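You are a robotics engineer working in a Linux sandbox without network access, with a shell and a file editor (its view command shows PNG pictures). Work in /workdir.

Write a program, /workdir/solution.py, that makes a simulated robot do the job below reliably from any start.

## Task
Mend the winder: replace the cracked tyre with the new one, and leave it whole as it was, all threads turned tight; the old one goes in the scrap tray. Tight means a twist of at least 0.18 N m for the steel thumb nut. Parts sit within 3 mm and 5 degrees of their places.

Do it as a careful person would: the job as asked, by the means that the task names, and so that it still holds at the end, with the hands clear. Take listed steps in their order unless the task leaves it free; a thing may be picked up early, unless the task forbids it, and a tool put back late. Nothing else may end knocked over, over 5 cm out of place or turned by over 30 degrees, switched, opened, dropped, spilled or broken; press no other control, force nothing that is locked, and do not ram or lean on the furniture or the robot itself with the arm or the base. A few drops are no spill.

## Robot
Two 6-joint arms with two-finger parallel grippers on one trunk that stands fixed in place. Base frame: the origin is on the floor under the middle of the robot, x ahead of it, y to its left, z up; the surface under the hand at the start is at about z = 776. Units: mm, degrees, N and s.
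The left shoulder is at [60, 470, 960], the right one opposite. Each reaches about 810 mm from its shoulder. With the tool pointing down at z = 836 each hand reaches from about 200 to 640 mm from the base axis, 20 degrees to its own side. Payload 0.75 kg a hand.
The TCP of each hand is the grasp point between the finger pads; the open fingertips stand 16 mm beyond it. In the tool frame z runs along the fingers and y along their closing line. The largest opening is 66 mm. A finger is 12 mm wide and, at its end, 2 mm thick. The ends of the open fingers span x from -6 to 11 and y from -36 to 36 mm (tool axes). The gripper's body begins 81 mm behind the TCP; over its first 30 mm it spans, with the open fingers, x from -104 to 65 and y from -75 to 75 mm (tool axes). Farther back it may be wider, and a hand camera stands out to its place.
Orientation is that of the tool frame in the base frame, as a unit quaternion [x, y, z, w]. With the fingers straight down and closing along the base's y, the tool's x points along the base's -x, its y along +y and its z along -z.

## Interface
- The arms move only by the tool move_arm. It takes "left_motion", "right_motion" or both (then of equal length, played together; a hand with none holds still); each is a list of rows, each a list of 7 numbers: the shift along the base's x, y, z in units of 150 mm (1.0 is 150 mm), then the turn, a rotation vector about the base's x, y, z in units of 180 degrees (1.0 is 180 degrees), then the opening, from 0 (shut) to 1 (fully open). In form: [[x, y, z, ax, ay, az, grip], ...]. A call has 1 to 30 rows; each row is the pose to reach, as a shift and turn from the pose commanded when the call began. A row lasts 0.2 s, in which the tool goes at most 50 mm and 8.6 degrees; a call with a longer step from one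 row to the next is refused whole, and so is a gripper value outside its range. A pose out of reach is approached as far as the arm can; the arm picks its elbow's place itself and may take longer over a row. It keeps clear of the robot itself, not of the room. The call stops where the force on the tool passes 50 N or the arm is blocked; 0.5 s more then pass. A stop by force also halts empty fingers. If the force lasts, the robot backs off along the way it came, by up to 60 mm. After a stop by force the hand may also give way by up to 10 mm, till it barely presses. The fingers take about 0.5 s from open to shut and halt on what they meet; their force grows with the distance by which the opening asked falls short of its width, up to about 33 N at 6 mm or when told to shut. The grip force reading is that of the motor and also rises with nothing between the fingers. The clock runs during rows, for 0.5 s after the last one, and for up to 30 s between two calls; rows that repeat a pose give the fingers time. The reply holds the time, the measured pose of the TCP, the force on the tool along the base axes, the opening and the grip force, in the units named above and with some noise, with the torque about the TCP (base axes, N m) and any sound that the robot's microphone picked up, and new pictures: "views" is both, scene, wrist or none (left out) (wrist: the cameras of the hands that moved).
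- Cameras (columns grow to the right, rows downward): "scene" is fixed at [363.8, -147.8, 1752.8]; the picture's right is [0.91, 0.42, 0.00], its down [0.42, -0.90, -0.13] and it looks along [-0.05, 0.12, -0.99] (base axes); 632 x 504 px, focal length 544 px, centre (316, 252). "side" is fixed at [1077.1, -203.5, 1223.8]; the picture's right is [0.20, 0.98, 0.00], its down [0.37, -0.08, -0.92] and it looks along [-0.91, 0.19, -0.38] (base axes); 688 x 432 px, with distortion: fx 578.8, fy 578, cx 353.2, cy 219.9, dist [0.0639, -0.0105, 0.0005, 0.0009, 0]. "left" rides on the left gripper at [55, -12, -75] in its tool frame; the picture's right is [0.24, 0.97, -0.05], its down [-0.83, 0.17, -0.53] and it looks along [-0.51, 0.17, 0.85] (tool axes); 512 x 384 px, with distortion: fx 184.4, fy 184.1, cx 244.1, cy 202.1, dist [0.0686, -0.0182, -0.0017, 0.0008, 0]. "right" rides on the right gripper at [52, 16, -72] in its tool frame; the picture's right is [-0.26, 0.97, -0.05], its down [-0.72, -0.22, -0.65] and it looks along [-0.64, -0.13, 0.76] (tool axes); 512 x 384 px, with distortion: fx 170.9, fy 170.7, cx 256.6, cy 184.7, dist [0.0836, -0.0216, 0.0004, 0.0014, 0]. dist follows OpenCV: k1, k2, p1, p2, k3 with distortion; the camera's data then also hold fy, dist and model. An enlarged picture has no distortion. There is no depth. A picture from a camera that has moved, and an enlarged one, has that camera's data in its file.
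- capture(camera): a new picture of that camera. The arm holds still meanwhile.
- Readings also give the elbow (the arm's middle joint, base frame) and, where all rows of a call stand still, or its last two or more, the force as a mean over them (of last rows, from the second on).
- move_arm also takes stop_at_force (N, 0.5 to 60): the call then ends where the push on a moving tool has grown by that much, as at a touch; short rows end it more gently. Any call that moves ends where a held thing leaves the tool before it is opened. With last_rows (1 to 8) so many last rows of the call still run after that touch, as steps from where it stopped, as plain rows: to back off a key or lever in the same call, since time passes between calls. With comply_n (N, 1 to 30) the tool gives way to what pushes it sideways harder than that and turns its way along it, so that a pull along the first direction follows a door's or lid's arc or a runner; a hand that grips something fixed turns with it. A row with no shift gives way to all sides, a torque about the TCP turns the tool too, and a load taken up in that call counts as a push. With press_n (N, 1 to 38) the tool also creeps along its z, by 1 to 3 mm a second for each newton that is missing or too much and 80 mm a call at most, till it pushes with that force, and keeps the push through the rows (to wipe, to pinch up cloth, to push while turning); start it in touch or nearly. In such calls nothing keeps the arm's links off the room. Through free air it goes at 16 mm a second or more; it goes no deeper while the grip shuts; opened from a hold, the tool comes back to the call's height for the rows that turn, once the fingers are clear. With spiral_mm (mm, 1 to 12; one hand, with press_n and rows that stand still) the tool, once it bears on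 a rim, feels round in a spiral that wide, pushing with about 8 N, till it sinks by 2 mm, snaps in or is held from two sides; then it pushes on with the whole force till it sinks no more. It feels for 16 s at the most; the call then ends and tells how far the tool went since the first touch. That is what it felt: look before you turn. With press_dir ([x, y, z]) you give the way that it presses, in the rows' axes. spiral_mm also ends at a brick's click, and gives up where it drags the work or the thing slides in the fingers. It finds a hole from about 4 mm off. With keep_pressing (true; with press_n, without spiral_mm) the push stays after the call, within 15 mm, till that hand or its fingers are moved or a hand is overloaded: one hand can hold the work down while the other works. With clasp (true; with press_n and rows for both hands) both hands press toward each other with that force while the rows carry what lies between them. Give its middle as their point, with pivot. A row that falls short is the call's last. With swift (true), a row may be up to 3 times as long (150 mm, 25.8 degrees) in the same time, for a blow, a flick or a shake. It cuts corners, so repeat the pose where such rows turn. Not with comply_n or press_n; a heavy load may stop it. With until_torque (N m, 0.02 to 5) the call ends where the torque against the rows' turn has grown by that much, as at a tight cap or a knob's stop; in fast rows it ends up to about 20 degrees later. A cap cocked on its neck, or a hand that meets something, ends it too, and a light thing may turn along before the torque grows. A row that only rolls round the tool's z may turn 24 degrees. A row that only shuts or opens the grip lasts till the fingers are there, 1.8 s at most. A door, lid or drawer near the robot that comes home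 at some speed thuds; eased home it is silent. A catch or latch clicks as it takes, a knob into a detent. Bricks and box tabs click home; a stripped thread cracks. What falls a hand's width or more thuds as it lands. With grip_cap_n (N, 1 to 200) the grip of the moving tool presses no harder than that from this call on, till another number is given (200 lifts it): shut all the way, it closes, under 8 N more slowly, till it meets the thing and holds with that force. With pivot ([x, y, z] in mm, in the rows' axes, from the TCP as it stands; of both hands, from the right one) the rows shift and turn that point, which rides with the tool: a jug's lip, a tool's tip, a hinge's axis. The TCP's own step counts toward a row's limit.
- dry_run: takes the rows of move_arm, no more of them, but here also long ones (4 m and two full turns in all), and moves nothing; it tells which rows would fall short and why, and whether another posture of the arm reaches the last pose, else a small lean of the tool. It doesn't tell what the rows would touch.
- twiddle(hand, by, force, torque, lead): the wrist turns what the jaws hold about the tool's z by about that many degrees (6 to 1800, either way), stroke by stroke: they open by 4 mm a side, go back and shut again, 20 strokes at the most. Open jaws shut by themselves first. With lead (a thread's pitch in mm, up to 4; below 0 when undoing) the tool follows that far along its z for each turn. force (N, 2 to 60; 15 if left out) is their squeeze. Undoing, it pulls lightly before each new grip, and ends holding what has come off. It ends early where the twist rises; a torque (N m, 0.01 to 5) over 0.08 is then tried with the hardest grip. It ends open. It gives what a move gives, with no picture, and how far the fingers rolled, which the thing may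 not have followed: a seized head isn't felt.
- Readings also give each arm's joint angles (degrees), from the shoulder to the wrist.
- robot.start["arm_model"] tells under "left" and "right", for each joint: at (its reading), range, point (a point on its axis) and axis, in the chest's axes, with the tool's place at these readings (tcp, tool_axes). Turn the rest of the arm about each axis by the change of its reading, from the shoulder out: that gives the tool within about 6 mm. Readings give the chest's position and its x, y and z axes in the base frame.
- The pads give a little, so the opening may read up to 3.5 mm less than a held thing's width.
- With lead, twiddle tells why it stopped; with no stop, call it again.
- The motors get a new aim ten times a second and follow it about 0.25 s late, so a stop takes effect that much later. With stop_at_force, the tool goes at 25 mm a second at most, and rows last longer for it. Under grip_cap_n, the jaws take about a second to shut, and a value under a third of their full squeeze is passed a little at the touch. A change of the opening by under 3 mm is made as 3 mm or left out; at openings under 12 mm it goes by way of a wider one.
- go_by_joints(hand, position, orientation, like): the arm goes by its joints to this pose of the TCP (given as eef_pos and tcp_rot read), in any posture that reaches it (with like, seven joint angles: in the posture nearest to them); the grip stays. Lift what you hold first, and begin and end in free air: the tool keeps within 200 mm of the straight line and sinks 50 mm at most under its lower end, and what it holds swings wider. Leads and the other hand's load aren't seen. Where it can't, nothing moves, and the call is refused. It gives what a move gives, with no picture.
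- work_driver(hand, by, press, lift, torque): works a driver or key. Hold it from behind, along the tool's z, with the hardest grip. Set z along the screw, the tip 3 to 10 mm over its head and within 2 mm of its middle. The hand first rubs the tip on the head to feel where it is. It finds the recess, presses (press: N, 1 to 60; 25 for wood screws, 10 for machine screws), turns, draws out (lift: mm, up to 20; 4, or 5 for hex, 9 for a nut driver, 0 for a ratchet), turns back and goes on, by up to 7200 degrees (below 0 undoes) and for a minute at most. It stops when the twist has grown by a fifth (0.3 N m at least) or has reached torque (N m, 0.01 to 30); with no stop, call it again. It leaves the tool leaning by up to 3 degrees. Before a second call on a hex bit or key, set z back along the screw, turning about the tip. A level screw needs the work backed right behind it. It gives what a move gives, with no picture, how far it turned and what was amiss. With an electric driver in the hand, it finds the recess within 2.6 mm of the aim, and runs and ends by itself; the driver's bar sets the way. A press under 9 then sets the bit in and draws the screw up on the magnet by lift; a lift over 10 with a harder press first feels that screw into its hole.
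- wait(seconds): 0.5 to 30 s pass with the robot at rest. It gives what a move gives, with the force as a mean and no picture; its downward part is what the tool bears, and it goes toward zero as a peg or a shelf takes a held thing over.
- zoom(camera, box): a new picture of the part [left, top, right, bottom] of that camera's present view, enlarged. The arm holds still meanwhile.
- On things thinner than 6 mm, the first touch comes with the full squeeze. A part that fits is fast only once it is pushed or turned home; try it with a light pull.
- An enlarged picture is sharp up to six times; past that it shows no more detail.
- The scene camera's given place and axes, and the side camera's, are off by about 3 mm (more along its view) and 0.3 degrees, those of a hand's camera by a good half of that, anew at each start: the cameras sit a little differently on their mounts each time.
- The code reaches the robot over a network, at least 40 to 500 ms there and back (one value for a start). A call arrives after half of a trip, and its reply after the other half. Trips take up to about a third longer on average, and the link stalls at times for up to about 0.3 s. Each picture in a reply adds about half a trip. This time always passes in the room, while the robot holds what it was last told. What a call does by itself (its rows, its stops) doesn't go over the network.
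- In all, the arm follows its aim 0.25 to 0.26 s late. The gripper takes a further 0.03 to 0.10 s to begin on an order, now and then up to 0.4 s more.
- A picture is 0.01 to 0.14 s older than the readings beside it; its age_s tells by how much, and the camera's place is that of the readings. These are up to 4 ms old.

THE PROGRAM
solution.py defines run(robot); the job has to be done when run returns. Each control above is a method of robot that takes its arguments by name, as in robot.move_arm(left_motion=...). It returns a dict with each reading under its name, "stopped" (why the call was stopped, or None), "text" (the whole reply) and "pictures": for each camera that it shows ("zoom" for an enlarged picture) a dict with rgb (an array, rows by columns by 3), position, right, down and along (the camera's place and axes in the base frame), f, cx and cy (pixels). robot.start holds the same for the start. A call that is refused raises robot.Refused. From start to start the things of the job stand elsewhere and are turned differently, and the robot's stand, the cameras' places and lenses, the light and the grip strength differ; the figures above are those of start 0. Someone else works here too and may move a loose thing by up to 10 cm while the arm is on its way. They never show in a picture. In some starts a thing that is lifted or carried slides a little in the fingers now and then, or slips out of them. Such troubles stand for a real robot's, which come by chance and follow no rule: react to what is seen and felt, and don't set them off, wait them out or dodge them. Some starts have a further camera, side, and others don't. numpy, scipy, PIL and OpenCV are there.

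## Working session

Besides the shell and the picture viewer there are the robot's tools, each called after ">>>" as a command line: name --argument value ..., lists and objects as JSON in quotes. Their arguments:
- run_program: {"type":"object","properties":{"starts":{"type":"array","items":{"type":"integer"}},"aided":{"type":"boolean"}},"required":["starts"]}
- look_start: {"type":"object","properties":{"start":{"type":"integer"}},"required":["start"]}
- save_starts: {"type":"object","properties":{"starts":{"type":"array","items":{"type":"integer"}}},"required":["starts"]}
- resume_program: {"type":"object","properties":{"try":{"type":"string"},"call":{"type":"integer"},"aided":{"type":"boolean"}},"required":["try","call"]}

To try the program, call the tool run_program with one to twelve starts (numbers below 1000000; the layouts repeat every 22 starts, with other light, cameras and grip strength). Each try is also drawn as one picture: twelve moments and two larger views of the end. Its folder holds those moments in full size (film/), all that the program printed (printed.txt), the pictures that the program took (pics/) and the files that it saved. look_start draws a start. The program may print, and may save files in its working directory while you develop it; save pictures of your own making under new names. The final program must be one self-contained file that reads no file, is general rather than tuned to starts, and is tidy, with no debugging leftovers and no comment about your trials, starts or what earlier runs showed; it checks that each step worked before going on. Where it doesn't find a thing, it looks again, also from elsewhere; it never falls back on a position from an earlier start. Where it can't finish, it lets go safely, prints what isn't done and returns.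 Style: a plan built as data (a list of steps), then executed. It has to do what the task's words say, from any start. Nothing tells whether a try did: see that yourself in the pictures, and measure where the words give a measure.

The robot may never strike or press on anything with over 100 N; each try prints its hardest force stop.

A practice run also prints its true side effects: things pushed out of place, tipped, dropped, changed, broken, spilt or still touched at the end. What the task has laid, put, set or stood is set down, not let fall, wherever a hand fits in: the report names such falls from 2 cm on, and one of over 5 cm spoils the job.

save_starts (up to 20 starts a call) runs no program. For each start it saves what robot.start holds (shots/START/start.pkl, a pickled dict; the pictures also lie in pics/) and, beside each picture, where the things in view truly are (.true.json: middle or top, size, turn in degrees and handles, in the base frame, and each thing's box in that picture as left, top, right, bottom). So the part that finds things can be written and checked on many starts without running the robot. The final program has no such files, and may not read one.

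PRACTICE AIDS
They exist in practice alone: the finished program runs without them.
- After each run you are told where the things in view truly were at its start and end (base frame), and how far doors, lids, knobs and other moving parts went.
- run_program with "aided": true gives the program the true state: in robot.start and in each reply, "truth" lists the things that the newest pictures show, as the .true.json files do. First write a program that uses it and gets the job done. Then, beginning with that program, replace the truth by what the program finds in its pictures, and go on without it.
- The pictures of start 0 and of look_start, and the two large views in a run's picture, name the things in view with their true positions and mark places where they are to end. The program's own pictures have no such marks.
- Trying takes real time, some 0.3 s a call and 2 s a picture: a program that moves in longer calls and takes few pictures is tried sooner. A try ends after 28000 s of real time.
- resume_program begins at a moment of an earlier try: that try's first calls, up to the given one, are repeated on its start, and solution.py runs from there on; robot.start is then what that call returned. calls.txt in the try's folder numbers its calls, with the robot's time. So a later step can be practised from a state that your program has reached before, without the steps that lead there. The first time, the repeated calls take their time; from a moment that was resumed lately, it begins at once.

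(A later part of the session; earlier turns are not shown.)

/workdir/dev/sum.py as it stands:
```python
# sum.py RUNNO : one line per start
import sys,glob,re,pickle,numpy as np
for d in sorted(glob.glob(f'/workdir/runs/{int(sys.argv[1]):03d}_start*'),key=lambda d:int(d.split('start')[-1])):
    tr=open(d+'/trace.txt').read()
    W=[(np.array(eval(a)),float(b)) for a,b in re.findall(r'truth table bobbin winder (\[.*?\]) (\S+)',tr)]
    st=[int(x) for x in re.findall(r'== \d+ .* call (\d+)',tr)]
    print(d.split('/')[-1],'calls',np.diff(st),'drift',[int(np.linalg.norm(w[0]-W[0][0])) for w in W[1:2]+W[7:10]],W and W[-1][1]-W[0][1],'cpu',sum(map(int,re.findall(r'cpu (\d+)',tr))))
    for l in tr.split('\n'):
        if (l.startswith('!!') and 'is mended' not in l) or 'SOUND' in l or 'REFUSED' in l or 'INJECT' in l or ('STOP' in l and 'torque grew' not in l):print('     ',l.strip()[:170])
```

>>> run_program --starts '[121,122,123,124,125,126,127,128,129,130,131]'

```text
start 121: the program ran to its end; ended at 578 s after 480 calls; force stops 0; side effects: none; picture: runs/028_start121/film.png
truly, at the start (base frame, mm): table bobbin winder middle [405.0, -138.0, 823.0], turned -99.0 degrees; new tyre middle [461.0, 95.0, 802.0], turned -138.0 degrees; brass clamp disc middle [403.0, -150.0, 844.0], turned -99.0 degrees; steel thumb nut middle [403.0, -150.0, 856.0], turned -99.0 degrees; cracked tyre middle [403.0, -150.0, 834.0], turned -99.0 degrees; scrap top [403.0, -350.0, 793.0], turned -79.0 degrees; spare tyre board middle [493.0, 65.0, 793.0], turned -80.0 degrees; scrap tray middle [403.0, -350.0, 800.0], turned -79.0 degrees; steel ruler middle [602.0, -525.0, 790.0], turned 126.0 degrees
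truly, at the end (base frame, mm): table bobbin winder middle [400.0, -145.0, 823.0], turned -100.0 degrees; new tyre middle [399.0, -156.0, 834.0], turned -129.0 degrees; brass clamp disc middle [398.0, -156.0, 844.0], turned -113.0 degrees; steel thumb nut middle [398.0, -156.0, 855.0], turned -133.0 degrees; cracked tyre middle [404.0, -351.0, 799.0], turned -124.0 degrees; scrap top [404.0, -349.0, 793.0], turned -79.0 degrees; scrap tray middle [404.0, -349.0, 800.0], turned -79.0 degrees; steel ruler middle [602.0, -525.0, 790.0], turned 126.0 degrees
The thumb nut holds 0.40 N m.
The winder is mended.

start 122: the program ran to its end; ended at 732 s after 567 calls; force stops 0; side effects: none; picture: runs/028_start122/film.png
truly, at the start (base frame, mm): table bobbin winder middle [418.0, 9.0, 813.0], turned -83.0 degrees; new tyre middle [403.0, -160.0, 793.0], turned 69.0 degrees; brass clamp disc middle [419.0, -3.0, 835.0], turned -83.0 degrees; steel thumb nut middle [419.0, -3.0, 846.0], turned -83.0 degrees; cracked tyre middle [419.0, -3.0, 825.0], turned -83.0 degrees; scrap top [448.0, 184.0, 784.0], turned -84.0 degrees; spare tyre board middle [428.0, -194.0, 784.0], turned -93.0 degrees; scrap tray middle [448.0, 184.0, 790.0], turned -84.0 degrees; steel ruler middle [662.0, -407.0, 780.0], turned 130.0 degrees; steel washer middle [738.0, -66.0, 782.0], turned 122.0 degrees; steel washer middle [764.0, -231.0, 782.0], turned 52.0 degrees
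truly, at the end (base frame, mm): table bobbin winder middle [415.0, 4.0, 813.0], turned -83.0 degrees; new tyre middle [417.0, -8.0, 825.0], turned 106.0 degrees; brass clamp disc middle [416.0, -8.0, 834.0], turned -158.0 degrees; steel thumb nut middle [417.0, -8.0, 846.0], turned -178.0 degrees; cracked tyre middle [451.0, 184.0, 789.0], turned -67.0 degrees; scrap top [448.0, 184.0, 784.0], turned -84.0 degrees; spare tyre board middle [428.0, -194.0, 784.0], turned -93.0 degrees; scrap tray middle [448.0, 184.0, 790.0], turned -84.0 degrees; steel ruler middle [662.0, -407.0, 780.0], turned 130.0 degrees; tailors chalk middle [656.0, -672.0, 784.0], turned -16.0 degrees
truly, parts that move: iron heat dial turns from 0 (shut) to 270 (open) degrees: 0 at the start, 0 to 0 on the way, 0 at the end
fit the new tyre: the new tyre is not where it was
The thumb nut holds 0.37 N m.
The winder is mended.

start 123: the program ran to its end; ended at 500 s after 375 calls; force stops 0; side effects: bw nut was turned back after it was tightened; picture: runs/028_start123/film.png
truly, at the start (base frame, mm): table bobbin winder middle [422.0, -1.0, 821.0], turned -104.0 degrees; new tyre middle [577.0, 179.0, 800.0], turned 111.0 degrees; brass clamp disc middle [419.0, -12.0, 841.0], turned -104.0 degrees; steel thumb nut middle [419.0, -12.0, 852.0], turned -104.0 degrees; cracked tyre middle [419.0, -12.0, 832.0], turned -104.0 degrees; scrap top [453.0, -225.0, 791.0], turned -101.0 degrees; scrap tray middle [453.0, -225.0, 798.0], turned -101.0 degrees; spare tyre board middle [575.0, 142.0, 791.0], turned -103.0 degrees
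truly, at the end (base frame, mm): table bobbin winder middle [401.0, -28.0, 821.0], turned -99.0 degrees; new tyre middle [577.0, 179.0, 800.0], turned 111.0 degrees; brass clamp disc middle [400.0, -39.0, 841.0], turned -99.0 degrees; steel thumb nut middle [400.0, -39.0, 858.0], turned 94.0 degrees; cracked tyre middle [400.0, -39.0, 832.0], turned -99.0 degrees; scrap top [453.0, -225.0, 791.0], turned -101.0 degrees; steel ruler middle [615.0, -466.0, 788.0], turned 114.0 degrees; scrap tray middle [453.0, -225.0, 798.0], turned -101.0 degrees; tailors chalk middle [609.0, -728.0, 791.0], turned -52.0 degrees
unscrew the thumb nut: the thumb nut is not on the stud
lay the thumb nut aside: the thumb nut doesn't come off the spindle
lay the thumb nut aside: the thumb nut doesn't come off the spindle
lay the thumb nut aside: the thumb nut doesn't come off the spindle
lay the thumb nut aside: the thumb nut doesn't come off the spindle
lay the thumb nut aside: the thumb nut doesn't come off the spindle
lay the thumb nut aside: the thumb nut doesn't come off the spindle
lay the thumb nut aside: the thumb nut doesn't come off the spindle
lay the thumb nut aside: the thumb nut doesn't come off the spindle
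lay the thumb nut aside: the thumb nut doesn't come off the spindle
lay the thumb nut aside: the thumb nut doesn't come off the spindle
Not done: lay the thumb nut aside; lay the clamp disc aside; put the cracked tyre in the scrap tray; fit the new tyre; put the clamp disc back; screw the thumb nut on; keep the winder in its place; tighten the thumb nut; look the work over

start 124: the program ran to its end; ended at 703 s after 616 calls; force stops 0; side effects: none; picture: runs/028_start124/film.png
truly, at the start (base frame, mm): table bobbin winder middle [476.0, -51.0, 811.0], turned -88.0 degrees; new tyre middle [382.0, 61.0, 792.0], turned -47.0 degrees; brass clamp disc middle [477.0, -62.0, 831.0], turned -88.0 degrees; steel thumb nut middle [477.0, -62.0, 841.0], turned -88.0 degrees; cracked tyre middle [477.0, -62.0, 821.0], turned -88.0 degrees; scrap top [394.0, -299.0, 783.0], turned -67.0 degrees; spare tyre board middle [377.0, 104.0, 783.0], turned -63.0 degrees; scrap tray middle [394.0, -299.0, 790.0], turned -67.0 degrees
truly, at the end (base frame, mm): table bobbin winder middle [470.0, -63.0, 811.0], turned -88.0 degrees; new tyre middle [471.0, -73.0, 821.0], turned -58.0 degrees; brass clamp disc middle [471.0, -74.0, 830.0], turned -75.0 degrees; steel thumb nut middle [470.0, -74.0, 841.0], turned -36.0 degrees; cracked tyre middle [385.0, -302.0, 788.0], turned -102.0 degrees; scrap top [393.0, -300.0, 783.0], turned -67.0 degrees; paper ball middle [286.0, 636.0, 791.0], turned -38.0 degrees; scrap tray middle [393.0, -300.0, 790.0], turned -67.0 degrees; steel ruler middle [606.0, -478.0, 780.0], turned 128.0 degrees; tailors chalk middle [594.0, -677.0, 783.0], turned -83.0 degrees; iron heat dial middle [684.0, 630.0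, 860.0], turned to 0.0 degrees (shut 0.0, open 270.0); iron middle [671.0, 626.0, 857.0], turned 18.0 degrees; silicone iron rest middle [670.0, 626.0, 782.0], turned -72.0 degrees
truly, parts that move: iron heat dial turns from 0 (shut) to 270 (open) degrees: 0 at the start, 0 to 0 on the way, 0 at the end
The thumb nut holds 0.41 N m.
The winder is mended.

start 125: the program ran to its end; ended at 671 s after 554 calls; force stops 0; side effects: none; picture: runs/028_start125/film.png
truly, at the start (base frame, mm): table bobbin winder middle [476.0, 76.0, 804.0], turned -85.0 degrees; new tyre middle [582.0, 181.0, 785.0], turned 131.0 degrees; brass clamp disc middle [477.0, 64.0, 824.0], turned -85.0 degrees; steel thumb nut middle [477.0, 64.0, 835.0], turned -85.0 degrees; cracked tyre middle [477.0, 64.0, 815.0], turned -85.0 degrees; scrap top [461.0, -124.0, 776.0], turned -104.0 degrees; scrap tray middle [461.0, -124.0, 784.0], turned -104.0 degrees
truly, at the end (base frame, mm): table bobbin winder middle [467.0, 82.0, 804.0], turned -92.0 degrees; new tyre middle [467.0, 70.0, 815.0], turned 110.0 degrees; brass clamp disc middle [467.0, 71.0, 824.0], turned -54.0 degrees; steel thumb nut middle [466.0, 71.0, 835.0], turned 100.0 degrees; cracked tyre middle [477.0, -127.0, 782.0], turned -138.0 degrees; scrap top [462.0, -121.0, 776.0], turned -104.0 degrees; tailors chalk middle [587.0, -636.0, 776.0], turned -125.0 degrees; dotted cloth strip middle [501.0, -768.0, 773.0], its own corners [[441.0, -857.0, 773.0], [508.0, -872.0, 773.0], [556.0, -678.0, 773.0], [489.0, -663.0, 773.0]], 100% lying open; start key middle [671.0, -746.0, 958.0], slid to -0.0 (shut 0.0, open 3.0); steel ruler middle [634.0, -347.0, 773.0], turned 117.0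 degrees
truly, parts that move: start key slides from 0 (shut) to 3 (open) mm: -0 at the start, -0 to -0 on the way, -0 at the end
lay the clamp disc aside: the fingers missed the clamp disc
lay the clamp disc aside: the fingers missed the clamp disc
The thumb nut holds 0.42 N m.
The winder is mended.

start 126: the program ran to its end; ended at 635 s after 556 calls; force stops 0; side effects: none; picture: runs/028_start126/film.png
truly, at the start (base frame, mm): table bobbin winder middle [432.0, 23.0, 815.0], turned -105.0 degrees; new tyre middle [481.0, -206.0, 795.0], turned -80.0 degrees; brass clamp disc middle [429.0, 11.0, 836.0], turned -105.0 degrees; steel thumb nut middle [429.0, 11.0, 848.0], turned -105.0 degrees; cracked tyre middle [429.0, 11.0, 827.0], turned -105.0 degrees; scrap top [506.0, 247.0, 786.0], turned 95.0 degrees; spare tyre board middle [480.0, -217.0, 786.0], turned 96.0 degrees; scrap tray middle [506.0, 247.0, 792.0], turned 95.0 degrees
truly, at the end (base frame, mm): table bobbin winder middle [429.0, 25.0, 815.0], turned -111.0 degrees; new tyre middle [425.0, 13.0, 827.0], turned -22.0 degrees; brass clamp disc middle [425.0, 13.0, 836.0], turned -157.0 degrees; steel thumb nut middle [425.0, 14.0, 848.0], turned 159.0 degrees; cracked tyre middle [509.0, 248.0, 791.0], turned -76.0 degrees; scrap top [507.0, 247.0, 786.0], turned 95.0 degrees; scrap tray middle [507.0, 247.0, 792.0], turned 95.0 degrees; tailors chalk middle [622.0, -638.0, 785.0], turned -40.0 degrees; spare tyre board middle [480.0, -217.0, 786.0], turned 96.0 degrees
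The thumb nut holds 0.40 N m.
The winder is mended.

start 127: the program ran to its end; ended at 691 s after 554 calls; force stops 0; side effects: none; picture: runs/028_start127/film.png
truly, at the start (base frame, mm): table bobbin winder middle [416.0, -3.0, 805.0], turned -84.0 degrees; new tyre middle [546.0, -243.0, 786.0], turned 105.0 degrees; brass clamp disc middle [418.0, -14.0, 825.0], turned -84.0 degrees; steel thumb nut middle [418.0, -14.0, 836.0], turned -84.0 degrees; cracked tyre middle [418.0, -14.0, 816.0], turned -84.0 degrees; scrap top [461.0, 234.0, 777.0], turned -71.0 degrees; scrap tray middle [461.0, 234.0, 785.0], turned -71.0 degrees; spare tyre board middle [545.0, -242.0, 777.0], turned -68.0 degrees
truly, at the end (base frame, mm): table bobbin winder middle [408.0, -12.0, 805.0], turned -86.0 degrees; new tyre middle [409.0, -24.0, 816.0], turned 128.0 degrees; brass clamp disc middle [409.0, -23.0, 825.0], turned -107.0 degrees; steel thumb nut middle [409.0, -23.0, 836.0], turned -167.0 degrees; cracked tyre middle [464.0, 234.0, 782.0], turned -61.0 degrees; scrap top [461.0, 234.0, 777.0], turned -71.0 degrees; scrap tray middle [461.0, 234.0, 785.0], turned -71.0 degrees; spare tyre board middle [548.0, -248.0, 777.0], turned -67.0 degrees
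truly, parts that move: iron heat dial turns from 0 (shut) to 270 (open) degrees: 0 at the start, 0 to 0 on the way, 0 at the end
put the clamp disc back: the clamp disc is not where it was
The thumb nut holds 0.43 N m.
The winder is mended.

start 128: the program ran to its end; ended at 822 s after 553 calls; force stops 0; side effects: none; picture: runs/028_start128/film.png
truly, at the start (base frame, mm): table bobbin winder middle [446.0, 44.0, 817.0], turned -121.0 degrees; new tyre middle [402.0, 277.0, 796.0], turned 123.0 degrees; brass clamp disc middle [440.0, 33.0, 838.0], turned -121.0 degrees; steel thumb nut middle [440.0, 33.0, 849.0], turned -121.0 degrees; cracked tyre middle [440.0, 33.0, 828.0], turned -121.0 degrees; scrap top [396.0, -143.0, 787.0], turned -124.0 degrees; scrap tray middle [396.0, -143.0, 794.0], turned -124.0 degrees; spare tyre board middle [396.0, 276.0, 787.0], turned -92.0 degrees
truly, at the end (base frame, mm): table bobbin winder middle [439.0, 52.0, 817.0], turned -127.0 degrees; new tyre middle [431.0, 43.0, 828.0], turned 74.0 degrees; brass clamp disc middle [431.0, 43.0, 838.0], turned -161.0 degrees; steel thumb nut middle [432.0, 43.0, 849.0], turned -23.0 degrees; cracked tyre middle [390.0, -151.0, 792.0], turned -137.0 degrees; scrap top [397.0, -143.0, 787.0], turned -124.0 degrees; spare tyre board middle [394.0, 274.0, 787.0], turned -92.0 degrees; tailors chalk middle [635.0, -573.0, 786.0], turned -62.0 degrees; steel ruler middle [597.0, -353.0, 783.0], turned 128.0 degrees; dotted cloth strip middle [543.0, -791.0, 784.0], its own corners [[501.0, -890.0, 784.0], [569.0, -893.0, 784.0], [581.0, -693.0, 784.0], [512.0, -691.0, 784.0]], 100% lying open; dotted tie cloth middle [670.0, 458.0, 796.0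], its own corners [[520.0, 573.0, 796.0], [526.0, 351.0, 796.0], [805.0, 355.0, 796.0], [801.0, 576.0, 799.0]], 100% lying open; scrap tray middle [397.0, -143.0, 794.0], turned -124.0 degrees; pressing mat middle [691.0, 461.0, 789.0], turned -89.0 degrees
put the clamp disc back: the clamp disc slipped out of the fingers
The thumb nut holds 0.40 N m.
The winder is mended.

start 129: the program ran to its end; ended at 853 s after 567 calls; force stops 0; side effects: none; picture: runs/028_start129/film.png
truly, at the start (base frame, mm): table bobbin winder middle [408.0, -20.0, 805.0], turned -68.0 degrees; new tyre middle [397.0, -257.0, 785.0], turned -8.0 degrees; brass clamp disc middle [412.0, -31.0, 827.0], turned -68.0 degrees; steel thumb nut middle [412.0, -31.0, 838.0], turned -68.0 degrees; cracked tyre middle [412.0, -31.0, 817.0], turned -68.0 degrees; scrap top [396.0, 204.0, 775.0], turned 101.0 degrees; scrap tray middle [396.0, 204.0, 782.0], turned 101.0 degrees; spare tyre board middle [411.0, -205.0, 775.0], turned 87.0 degrees; steel washer middle [696.0, -70.0, 774.0], turned 123.0 degrees
truly, at the end (base frame, mm): table bobbin winder middle [399.0, -31.0, 805.0], turned -71.0 degrees; new tyre middle [404.0, -42.0, 817.0], turned 17.0 degrees; brass clamp disc middle [404.0, -42.0, 826.0], turned -47.0 degrees; steel thumb nut middle [403.0, -43.0, 838.0], turned 84.0 degrees; cracked tyre middle [398.0, 202.0, 781.0], turned -53.0 degrees; scrap top [397.0, 203.0, 775.0], turned 101.0 degrees; tailors chalk middle [604.0, -598.0, 775.0], turned -74.0 degrees; scrap tray middle [397.0, 203.0, 782.0], turned 101.0 degrees; spare tyre board middle [409.0, -206.0, 775.0], turned 86.0 degrees; steel ruler middle [623.0, -412.0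, 772.0], turned 130.0 degrees; dotted tie cloth middle [664.0, 402.0, 784.0], its own corners [[510.0, 511.0, 784.0], [525.0, 289.0, 784.0], [804.0, 303.0, 784.0], [790.0, 525.0, 787.0]], 100% lying open
truly, parts that move: iron heat dial turns from 0 (shut) to 270 (open) degrees: 0 at the start, 0 to 0 on the way, 0 at the end
The thumb nut holds 0.39 N m.
The winder is mended.

start 130: the program ran to its end; ended at 937 s after 704 calls; force stops 0; side effects: none; picture: runs/028_start130/film.png
truly, at the start (base frame, mm): table bobbin winder middle [453.0, -70.0, 819.0], turned -85.0 degrees; new tyre middle [532.0, 178.0, 799.0], turned -99.0 degrees; brass clamp disc middle [454.0, -81.0, 840.0], turned -85.0 degrees; steel thumb nut middle [454.0, -81.0, 851.0], turned -85.0 degrees; cracked tyre middle [454.0, -81.0, 830.0], turned -85.0 degrees; scrap top [501.0, -266.0, 790.0], turned -88.0 degrees; scrap tray middle [501.0, -266.0, 797.0], turned -88.0 degrees; spare tyre board middle [510.0, 140.0, 790.0], turned -72.0 degrees
truly, at the end (base frame, mm): table bobbin winder middle [452.0, -69.0, 819.0], turned -88.0 degrees; new tyre middle [453.0, -81.0, 830.0], turned -136.0 degrees; brass clamp disc middle [453.0, -81.0, 840.0], turned -73.0 degrees; steel thumb nut middle [452.0, -81.0, 851.0], turned 119.0 degrees; cracked tyre middle [496.0, -268.0, 795.0], turned -105.0 degrees; scrap top [502.0, -265.0, 790.0], turned -88.0 degrees; paper ball middle [361.0, 615.0, 797.0], turned -36.0 degrees; scrap tray middle [502.0, -265.0, 797.0], turned -88.0 degrees
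fit the new tyre: the left arm doesn't get there
fit the new tyre: the left arm doesn't get there
The thumb nut holds 0.37 N m.
The winder is mended.

start 131: the program ran to its end; ended at 774 s after 560 calls; force stops 0; side effects: none; picture: runs/028_start131/film.png
truly, at the start (base frame, mm): table bobbin winder middle [433.0, 62.0, 806.0], turned -99.0 degrees; new tyre middle [523.0, 223.0, 787.0], turned 28.0 degrees; brass clamp disc middle [432.0, 50.0, 826.0], turned -99.0 degrees; steel thumb nut middle [432.0, 50.0, 837.0], turned -99.0 degrees; cracked tyre middle [432.0, 50.0, 817.0], turned -99.0 degrees; scrap top [526.0, -179.0, 778.0], turned -81.0 degrees; scrap tray middle [526.0, -179.0, 785.0], turned -81.0 degrees; spare tyre board middle [508.0, 235.0, 778.0], turned -120.0 degrees
truly, at the end (base frame, mm): table bobbin winder middle [430.0, 69.0, 806.0], turned -99.0 degrees; new tyre middle [428.0, 58.0, 817.0], turned 99.0 degrees; brass clamp disc middle [428.0, 58.0, 826.0], turned 24.0 degrees; steel thumb nut middle [428.0, 58.0, 837.0], turned 16.0 degrees; cracked tyre middle [540.0, -176.0, 783.0], turned -122.0 degrees; scrap top [530.0, -180.0, 778.0], turned -81.0 degrees; paper ball middle [332.0, 735.0, 786.0], turned -34.0 degrees; spare tyre board middle [509.0, 235.0, 778.0], turned -120.0 degrees
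put the clamp disc back: the clamp disc is not where it was
The thumb nut holds 0.42 N m.
The winder is mended.
```

```bash
cd /workdir && python3 dev/sum.py 28 | grep -v holds | cut -c1-150; grep -E "gauge|sight err| roll -|!!" runs/028_start123/trace.txt | head -70 | cut -c1-150
```

```text
028_start121 calls [ 13 134  18  46  44  45  48 104   0  20   8] drift [] [] cpu 75
028_start122 calls [ 12 132  16  56  45  64  52 121   0  60   9] drift [] [] cpu 87
      !! 271 fit the new tyre: the new tyre is not where it was
028_start123 calls [ 12 116 244] drift [] [] cpu 65
      !! 128 unscrew the thumb nut: the thumb nut is not on the stud
      !! 161 lay the thumb nut aside: the thumb nut doesn't come off the spindle
      !! 185 lay the thumb nut aside: the thumb nut doesn't come off the spindle
      !! 209 lay the thumb nut aside: the thumb nut doesn't come off the spindle
      !! 233 lay the thumb nut aside: the thumb nut doesn't come off the spindle
      !! 258 lay the thumb nut aside: the thumb nut doesn't come off the spindle
      !! 280 lay the thumb nut aside: the thumb nut doesn't come off the spindle
      !! 302 lay the thumb nut aside: the thumb nut doesn't come off the spindle
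      !! 326 lay the thumb nut aside: the thumb nut doesn't come off the spindle
      !! 350 lay the thumb nut aside: the thumb nut doesn't come off the spindle
      !! 372 lay the thumb nut aside: the thumb nut doesn't come off the spindle
      !! 375 Not done: lay the thumb nut aside; lay the clamp disc aside; put the cracked tyre in the scrap tray; fit the new tyre; put the clamp disc
028_start124 calls [ 13 167  18  47  43  48  62 166   0  43   9] drift [] [] cpu 100
028_start125 calls [ 13 150  16  88  38  48  53 117   0  22   9] drift [] [] cpu 79
      !! 204 lay the clamp disc aside: the fingers missed the clamp disc
      !! 218 lay the clamp disc aside: the fingers missed the clamp disc
028_start126 calls [ 13 153  17  48  45  51  63 123  12  22   9] drift [] [] cpu 78
028_start127 calls [ 12 134  19  48  49  56  77 124   0  26   9] drift [] [] cpu 95
      !! 327 put the clamp disc back: the clamp disc is not where it was
028_start128 calls [ 13 155  15  43  52  45  82 116   0  23   9] drift [] [] cpu 84
      STOP stopped in row 6 (left hand): the held thing left the tool; the commanded pose is now the measured one
      !! 341 put the clamp disc back: the clamp disc slipped out of the fingers
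028_start129 calls [ 13 170  17  47  53  49  53 119   0  37   9] drift [] [] cpu 76
028_start130 calls [ 13 135  17  48  44 208  54 103  11  62   9] drift [] [] cpu 81
      !! 323 fit the new tyre: the left arm doesn't get there
      !! 386 fit the new tyre: the left arm doesn't get there
028_start131 calls [ 12 143  16  44  54  84  66 109   0  23   9] drift [] [] cpu 82
      !! 362 put the clamp disc back: the clamp disc is not where it was
  19 sight err [ 0.   0.  -7.4 -0.2 -0.5  0. ] W [420.2 -14.1 776. ] -105.1
  21 roll -119 r [  0.1   0.2 107.1] tilt [0.1 0.3] j6 -119 F[18.5 23.6  1.8] tw -0.03 w 36.0 sp 10
  22 sight err [ 0.   0.  -2.2 -0.1 -0.8 -0. ] W [420.  -13.8 783.4] -105.4
  24 sight err [ 0.   0.  -1.4 -0.3 -0.5  0. ] W [420.  -14.4 783.4] -104.6
  26 sight err [ 0.   0.  -2.1 -0.1 -0.5  0. ] W [419.5 -14.4 783.4] -104.8
  29 sight err [ 0.   0.  -2.1 -0.3 -0.4  0. ] W [419.6 -13.9 783.4] -105.3
  30    fit#10 gauge 0.65 0.55 n125 moved [-0.1  0.  -0.4] [-0.2  0.1  0. ]
  30 gauge [ 0.   0.  57.2] tilt [0.1 0.2] level 55.74
  34 sight err [ 0.   0.  -2.3 -0.4 -0.7  0. ] W [420.4 -14.4 783.4] -104.7
  35    fit#12 gauge 0.52 0.41 n135 moved [ 0.  -0.  -0.2] [ 0.  -0.1 -0. ]
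  35 gauge [-0.  -0.  57.4] tilt [-0.1 -0. ] level 55.92
  52 sight err [ 0.   0.  -2.7 -0.9 -0.2  0. ] W [420.7 -15.9 783.4] -105.0
  53    fit#14 gauge 0.58 0.53 n137 moved [-0.7 -0.5 -0.6] [-0.2 -0.  -0. ]
  53 gauge [-0.3  0.8 57. ] tilt [-0.   0.2] level 55.55
  58 roll -319 r [-1.2  0.4 79.8] tilt [0.5 0.1] j6 -160 F[-11.2 -14.9   8.3] tw -0.04 w 23.6 sp 18
  62 sight err [ 0.   0.  -1.7 -0.9 -0.1  0. ] W [420.4 -16.2 783.4] -104.8
  63    fit#16 gauge 0.59 0.47 n135 moved [-0.8 -0.5 -0.3] [-0.2 -0.1  0. ]
  63 gauge [-0.2  0.9 57.9] tilt [-0.1  0.2] level 56.46
  67 roll -319 r [-1.2  0.5 78. ] tilt [0.2 0.3] j6 -160 F[ 3.3  4.5 14.2] tw -0.03 w 23.6 sp 19
  71 sight err [ 0.   0.  -3.8 -0.9  0.1  0. ] W [420.9 -16.1 783.4] -105.0
  72    fit#18 gauge 0.59 0.45 n135 moved [-0.7 -0.5 -0.1] [-0.3 -0.   0. ]
  72 gauge [-0.3  0.9 58.6] tilt [-0.   0.3] level 57.11
  78 roll -320 r [-1.4  0.1 79.5] tilt [-0.2  0.4] j6 -160 F[-13.2 -15.1   7.3] tw -0.05 w 23.8 sp 18
  82 sight err [ 0.   0.  -2.9 -0.9 -0.   0. ] W [420.9 -16.1 783.4] -104.9
  83    fit#20 gauge 0.55 0.46 n135 moved [-0.5 -0.6  0.1] [-0.4  0.1  0. ]
  83 gauge [-0.5  0.7 59.4] tilt [0.1 0.4] level 57.89
  88 roll -319 r [-1.2 -0.2 80.4] tilt [-0.1  0.3] j6 -160 F[ 0.7  1.2 10.9] tw -0.02 w 23.4 sp 18
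  92 sight err [ 0.   0.  -2.5 -0.8 -0.   0. ] W [421.  -16.4 783.4] -104.8
  93    fit#22 gauge 0.58 0.47 n135 moved [-0.5 -0.6  0.1] [-0.4  0.1  0. ]
  93 gauge [-0.5  0.6 60.2] tilt [0.1 0.4] level 58.65
  98 roll -319 r [-2.2 -0.5 80.4] tilt [ 0.3 -0.3] j6 -160 F[-3.5 -4.   9.3] tw -0.04 w 23.8 sp 18
 101 sight err [ 0.   0.  -3.3 -0.1 -0.9 -0. ] W [419.3 -17.3 783.4] -105.0
 107 sight err [ 0.   0.  -2.7 -0.9 -0.   0. ] W [419.6 -19.2 783.4] -105.0
 108    fit#26 gauge 0.57 0.44 n135 moved [-0.5 -0.6  0. ] [-0.5  0.1  0. ]
 108 gauge [-0.5  0.7 60.9] tilt [0.1 0.5] level 59.40
 113 roll -319 r [-1.3  0.3 82.8] tilt [-0.5 -0.1] j6 -160 F[-4.3 -4.8 11.5] tw -0.05 w 23.6 sp 18
 121 sight err [ 0.   0.  -8.2 -0.3 -0.9 -0. ] W [418.5 -18.7 783.4] -105.6
 127 sight err [ 0.   0.  -4.3 -0.3 -2.2 -0. ] W [420.1 -15.1 783.4] -105.2
 128    fit#30 gauge 0.29 0.13 n133 moved [ 3.  -0.4  1.7] [0. 0. 0.]
 128 gauge [-1.2 -2.9 63.4] tilt [ 0. -0.] level 61.83
!! 128 unscrew the thumb nut: the thumb nut is not on the stud
 137 sight err [ 0.   0.  -1.5 -0.5 -0.7  0. ] W [417.4 -20.7 783.4] -105.5
 142 sight err [ 0.   0.  -2.2 -0.3 -0.5  0. ] W [417.6 -19.8 783.4] -105.5
 145 sight err [ 0.   0.  -2.2 -0.3 -0.5  0. ] W [417.4 -19.8 783.4] -105.5
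 157 sight err [ 0.   0.  -5.6 -0.2 -1.9 -0. ] W [415.6 -20.8 783.4] -105.4
!! 161 lay the thumb nut aside: the thumb nut doesn't come off the spindle
 165 sight err [ 0.   0.  -2.2 -0.3 -0.6  0. ] W [415.3 -22.  783.4] -105.3
 169 sight err [ 0.   0.  -2.2 -0.3 -0.5  0. ] W [415.4 -22.  783.4] -105.4
 172 sight err [ 0.   0.  -2.5 -0.4 -0.6  0. ] W [415.  -22.1 783.4] -105.4
 181 sight err [ 0.   0.  -7.9 -0.1 -1.9 -0. ] W [414.3 -22.2 783.4] -104.7
!! 185 lay the thumb nut aside: the thumb nut doesn't come off the spindle
 189 sight err [ 0.   0.  -2.2 -0.4 -0.4  0. ] W [413.7 -23.4 783.4] -104.3
 193 sight err [ 0.   0.  -2.8 -0.3 -0.6  0. ] W [414.2 -23.4 783.4] -104.3
 195 sight err [ 0.   0.  -2.7 -0.4 -0.6  0. ] W [413.7 -23.5 783.4] -104.2
 205 sight err [ 0.   0.  -8.4 -0.1 -2.5 -0. ] W [413.  -23.6 783.4] -103.6
!! 209 lay the thumb nut aside: the thumb nut doesn't come off the spindle
 213 sight err [ 0.   0.  -2.  -0.3 -0.6  0. ] W [412.8 -25.  783.4] -103.0
 217 sight err [ 0.   0.  -2.1 -0.4 -0.5  0. ] W [412.4 -24.8 783.4] -103.2
 219 sight err [ 0.   0.  -2.2 -0.5 -0.5  0. ] W [412.6 -25.1 783.4] -103.2
 229 sight err [ 0.   0.  -6.  -0.1 -2.5 -0. ] W [410.8 -26.5 783.4] -102.7
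!! 233 lay the thumb nut aside: the thumb nut doesn't come off the spindle
 237 sight err [ 0.   0.  -2.5 -0.4 -0.5 -0. ] W [410.4 -27.5 783.4] -102.6
 241 sight err [ 0.   0.  -2.  -0.3 -0.5 -0. ] W [410.3 -27.4 783.4] -102.7
 243 sight err [ 0.   0.  -2.6 -0.4 -0.5 -0. ] W [410.3 -27.8 783.4] -102.6
 254 sight err [ 0.   0.  -9.2  0.2 -3.3 -0. ] W [409.7 -27.8 783.4] -101.9
!! 258 lay the thumb nut aside: the thumb nut doesn't come off the spindle
 262 sight err [ 0.   0.  -2.7 -0.3 -0.5 -0. ] W [407.5 -30.9 783.4] -101.7
 266 sight err [ 0.   0.  -1.3 -0.5 -0.6 -0. ] W [407.9 -30.5 783.4] -101.9
 268 sight err [ 0.   0.  -2.3 -0.3 -0.5 -0. ] W [407.7 -30.7 783.4] -101.9
 276 sight err [ 0.   0.  -5.5  0.1 -2.3 -0. ] W [406.3 -31.  783.4] -101.7
```

```bash
cd /workdir && sed -n '/^ 113 roll/,/^!! 161/p' runs/028_start123/trace.txt | cut -c1-190; cat dev/fv.py; python3 dev/fv.py 028_start123 26 29 30 33
```

```text
 113 roll -319 r [-1.3  0.3 82.8] tilt [-0.5 -0.1] j6 -160 F[-4.3 -4.8 11.5] tw -0.05 w 23.6 sp 18
 114 bear 0 r [-1.4  0.7 83.1] tilt [-0.6 -0.3] j6 -161 F[-16.8 -20.1  -4. ] tw -0.01 w 23.6 sp 17
 120 creep 6 calls left -2.1 r [-2.1  0.4 88.7] tilt [-0.7 -0.5] j6 -161 F[ -7.7  -9.  -14.2] tw -0.02 w 23.6 sp 16
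 121    fit#27 sight 0.86 0.72 n197 moved [ 1.2 -0.9  5.4] [-1.   0.1 -0.6]
 121 sight err [ 0.   0.  -8.2 -0.3 -0.9 -0. ] W [418.5 -18.7 783.4] -105.6
 122    fit#28 inspect_load 0.56 0.44 n101 moved [-0.1 -0.8  0.9] [-1.1 -0.5 -0. ]
 122 inspect_load in hand [ 1.1  0.5 20.5] [-0.6 -1.2] [ 0.   0.2 62.7] tilt [-0.5  0.2]
 123 bear 3 r [-1.5 -1.8 77.8] tilt [-1.   0.1] j6 -161 F[-12.8 -16.5   3.4] tw 0.00 w 23.6 sp 17
 124 bear 0 r [-1.6 -1.7 77.8] tilt [-1.1  0.1] j6 -161 F[11.5 13.   5. ] tw 0.01 w 23.6 sp 17
 125 set_grip r [-1.8 -1.6 77.8] tilt [-1.1  0.1] j6 -161 F[-1.2 -1.8 -1.4] tw -0.03 w 38.5 sp 17 0.0
 126 roll 319 r [-1.7 -2.1 76.7] tilt [-1.2 -0.1] j6 159 F[ -9.9 -12.1  -4.2] tw -0.02 w 38.5 sp 16
 127    fit#29 sight 0.71 0.28 n119 moved [-2.1 -0.  -3.9] [-1.   0.8  0.3]
 127 sight err [ 0.   0.  -4.3 -0.3 -2.2 -0. ] W [420.1 -15.1 783.4] -105.2
 128    fit#30 gauge 0.29 0.13 n133 moved [ 3.  -0.4  1.7] [0. 0. 0.]
 128 gauge [-1.2 -2.9 63.4] tilt [ 0. -0.] level 61.83
!! 128 unscrew the thumb nut: the thumb nut is not on the stud
   cpu 5
== 2 lay the thumb nut aside call 128
 129 travel miss [-0.1 -0.2 -2.3 -0.1  0.2  0.3] r [ -3.2  -5.5 106.3] tilt [-0.2  1.1] j6 159 F[-0.5 -1.2 -6.5] tw -0.03 w 38.5 sp 12
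 131 travel miss [-0.5 -0.5  0.   0.2  0.1  0.2] r [-119.5 -501.4  216.7] tilt [ 0.1 -0.2] j6 0 F[ 1.2 -0.2 -8. ] tw -0.01 w 38.5 sp 255
 133    fit#31 recognise 0.70 0.62 n125 moved [-1.1  1.2 -2.1] [ 0.6  1.3 -0. ]
 133 recognise thumb nut (array([415. , -15.6, 848.2]), '1', '0.70 0.62') []
 134 best_grasp right (-56, 0) thumb nut [-4.7 -0.7 58.5] tilt [ 1.3 -0.6] 1 []
 136 travel miss [1.6 0.8 1.9 0.3 0.  0.3] r [ -5.1  -1.8 102.1] tilt [0.  0.2] j6 56 F[-15.2 -18.5  -2.7] tw 0.02 w 38.5 sp 9
 137    fit#32 sight 0.75 0.63 n293 moved [ 3.4 -0.4 -2.7] [ 1.3 -0.8 -0.2]
 137 sight err [ 0.   0.  -1.5 -0.5 -0.7  0. ] W [417.4 -20.7 783.4] -105.5
 138    fit#33 recognise 0.54 0.50 n134 moved [ 1.9 -4.6  4.1] [-0.6 -1.6 -0. ]
 138 recognise thumb nut (array([417.3, -20.6, 854.7]), '0', '0.54 0.51') []
 139 best_grasp right (0, 0) thumb nut [ 0.   0.1 62.6] tilt [-0.4  0. ] 0 []
 140 travel miss [ 0.5 -0.7 -2.6 -0.1  0.3 -0.1] r [  0.    1.6 106.6] tilt [ 0.5 -0.1] j6 -0 F[18.4 22.1  2.2] tw -0.02 w 38.5 sp 14
 141 travel miss [-0.5  0.2  0.1  0.1  0.1 -0.2] r [  1.    0.7 108.1] tilt [ 0.4 -0.3] j6 -0 F[-12.1 -13.9  -1.9] tw -0.04 w 38.5 sp 13
 142    fit#34 sight 0.74 0.59 n332 moved [-1.3  0.4  0.6] [ 0.1 -0.3 -0. ]
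 142 sight err [ 0.   0.  -2.2 -0.3 -0.5  0. ] W [417.6 -19.8 783.4] -105.5
 143    fit#35 recognise 0.65 0.55 n129 moved [ 0.3  1.  -0.2] [-0.2  0.2 -0. ]
 143 recognise thumb nut (array([417.7, -19.6, 854.5]), '0', '0.65 0.55') []
 144 settle 1 calls miss [-0.1  0.4 -2.3  0.1 -0.1 -0.1] r [  0.7   0.6 104.4] tilt [ 0.1 -0.3] j6 -0 F[-1.5 -2.7 -2.2] tw -0.02 w 38.5 sp 14
 145    fit#36 sight 0.74 0.58 n329 moved [-0.  -0.1  0. ] [-0. -0.  0.]
 145 sight err [ 0.   0.  -2.2 -0.3 -0.5  0. ] W [417.4 -19.8 783.4] -105.5
 146    fit#37 recognise 0.67 0.56 n129 moved [-0.1  0.1  0. ] [0.2 0.1 0. ]
 146 recognise thumb nut (array([417.5, -19.5, 854.5]), '0', '0.67 0.56') []
 147 travel miss [ 0.2  0.5 -1.8 -0.   0.2 -0. ] r [ 0.6  0.6 87.1] tilt [0.2 0. ] j6 -0 F[1.7 2.7 5. ] tw -0.02 w 38.5 sp 18
 151 settle 4 calls miss [-0.5 -0.4  0.6 -0.3  0.3 -0.2] r [ 1.3  1.5 82.7] tilt [0.3 0.3] j6 -0 F[ -9.7 -12.5  -3.3] tw -0.05 w 38.5 sp 19
 152 set_grip r [ 1.5  1.5 83. ] tilt [0.4 0.4] j6 -0 F[ 5.6  5.8 -0.3] tw 0.02 w 24.0 sp 19 33.1
 156 creep 4 calls left 0.2 r [-0.3  0.2 86.3] tilt [-0.  -0.1] j6 -0 F[-17.4 -22.6 -17.3] tw -0.02 w 24.0 sp 19
 157    fit#38 sight 0.79 0.69 n241 moved [ 3.5 -2.2  3.3] [-1.2  0.8  0.1]
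 157 sight err [ 0.   0.  -5.6 -0.2 -1.9 -0. ] W [415.6 -20.8 783.4] -105.4
 158    fit#39 inspect_load 0.59 0.46 n103 moved [ 0. -0. -0.] [-0.4  0.7  0. ]
 158 inspect_load in hand [ 2.   0.3 20.5] [-1.3 -0.4] [ 0.4  0.3 62.4] tilt [ 0.2 -0.4]
 159 bear 3 r [ 1.1  0.  79.5] tilt [0.9 1. ] j6 -0 F[12.6 16.1 15.6] tw -0.04 w 24.0 sp 20
 160 bear 0 r [ 0.9  0.1 79.5] tilt [0.9 1. ] j6 -0 F[11.2 14.4  4.7] tw -0.03 w 24.0 sp 20
 161 set_grip r [ 1.2  0.4 81.1] tilt [0.8 1.2] j6 -0 F[-13.3 -15.8  -3.7] tw -0.01 w 39.0 sp 20 0.1
!! 161 lay the thumb nut aside: the thumb nut doesn't come off the spindle
# fv.py run fit# fit# ... : draws recorded fits
import sys;sys.path.insert(0,'/workdir/dev')
from util import *
import util
def solid(t):
    s=object.__new__(getattr(util,t[0]));s.__dict__.update(t[1]);return s
_C={}
def fits(run):
    if run not in _C:_C[run]=pickle.load(open(f'/workdir/runs/{run}/fits.pkl','rb'))
    return _C[run]
def getfit(run,i):
    f=dict(fits(run)[i]);v=object.__new__(View);v.__dict__.update(f['view']);v.rgb=cv2.imdecode(v.png,1)
    v.smooth=cv2.GaussianBlur(v.rgb.astype(np.float32),(0,0),.8);v.screens=[(solid(s),w) for s,w in v.screens]
    f['view']=v;f['solids']=[solid(s) for s in f['solids']];return f
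if __name__=='__main__':
    ims=[];raw=False
    for a in sys.argv[1:]:
        if a=='raw':raw=not raw
        elif 'start' in a:run=a
        else:
            f=getfit(run,int(a));ims.append(draw(f['view'],[] if raw else [(f['solids'],f['pose'])],2,f"{run} #{a} {f['who']} {f['support']:.2f}"))
    c=1 if len(ims)==1 else 2 if len(ims)<5 else 3 if len(ims)<10 else 4
    sheet(ims,c,min(1000,1500//c))
```

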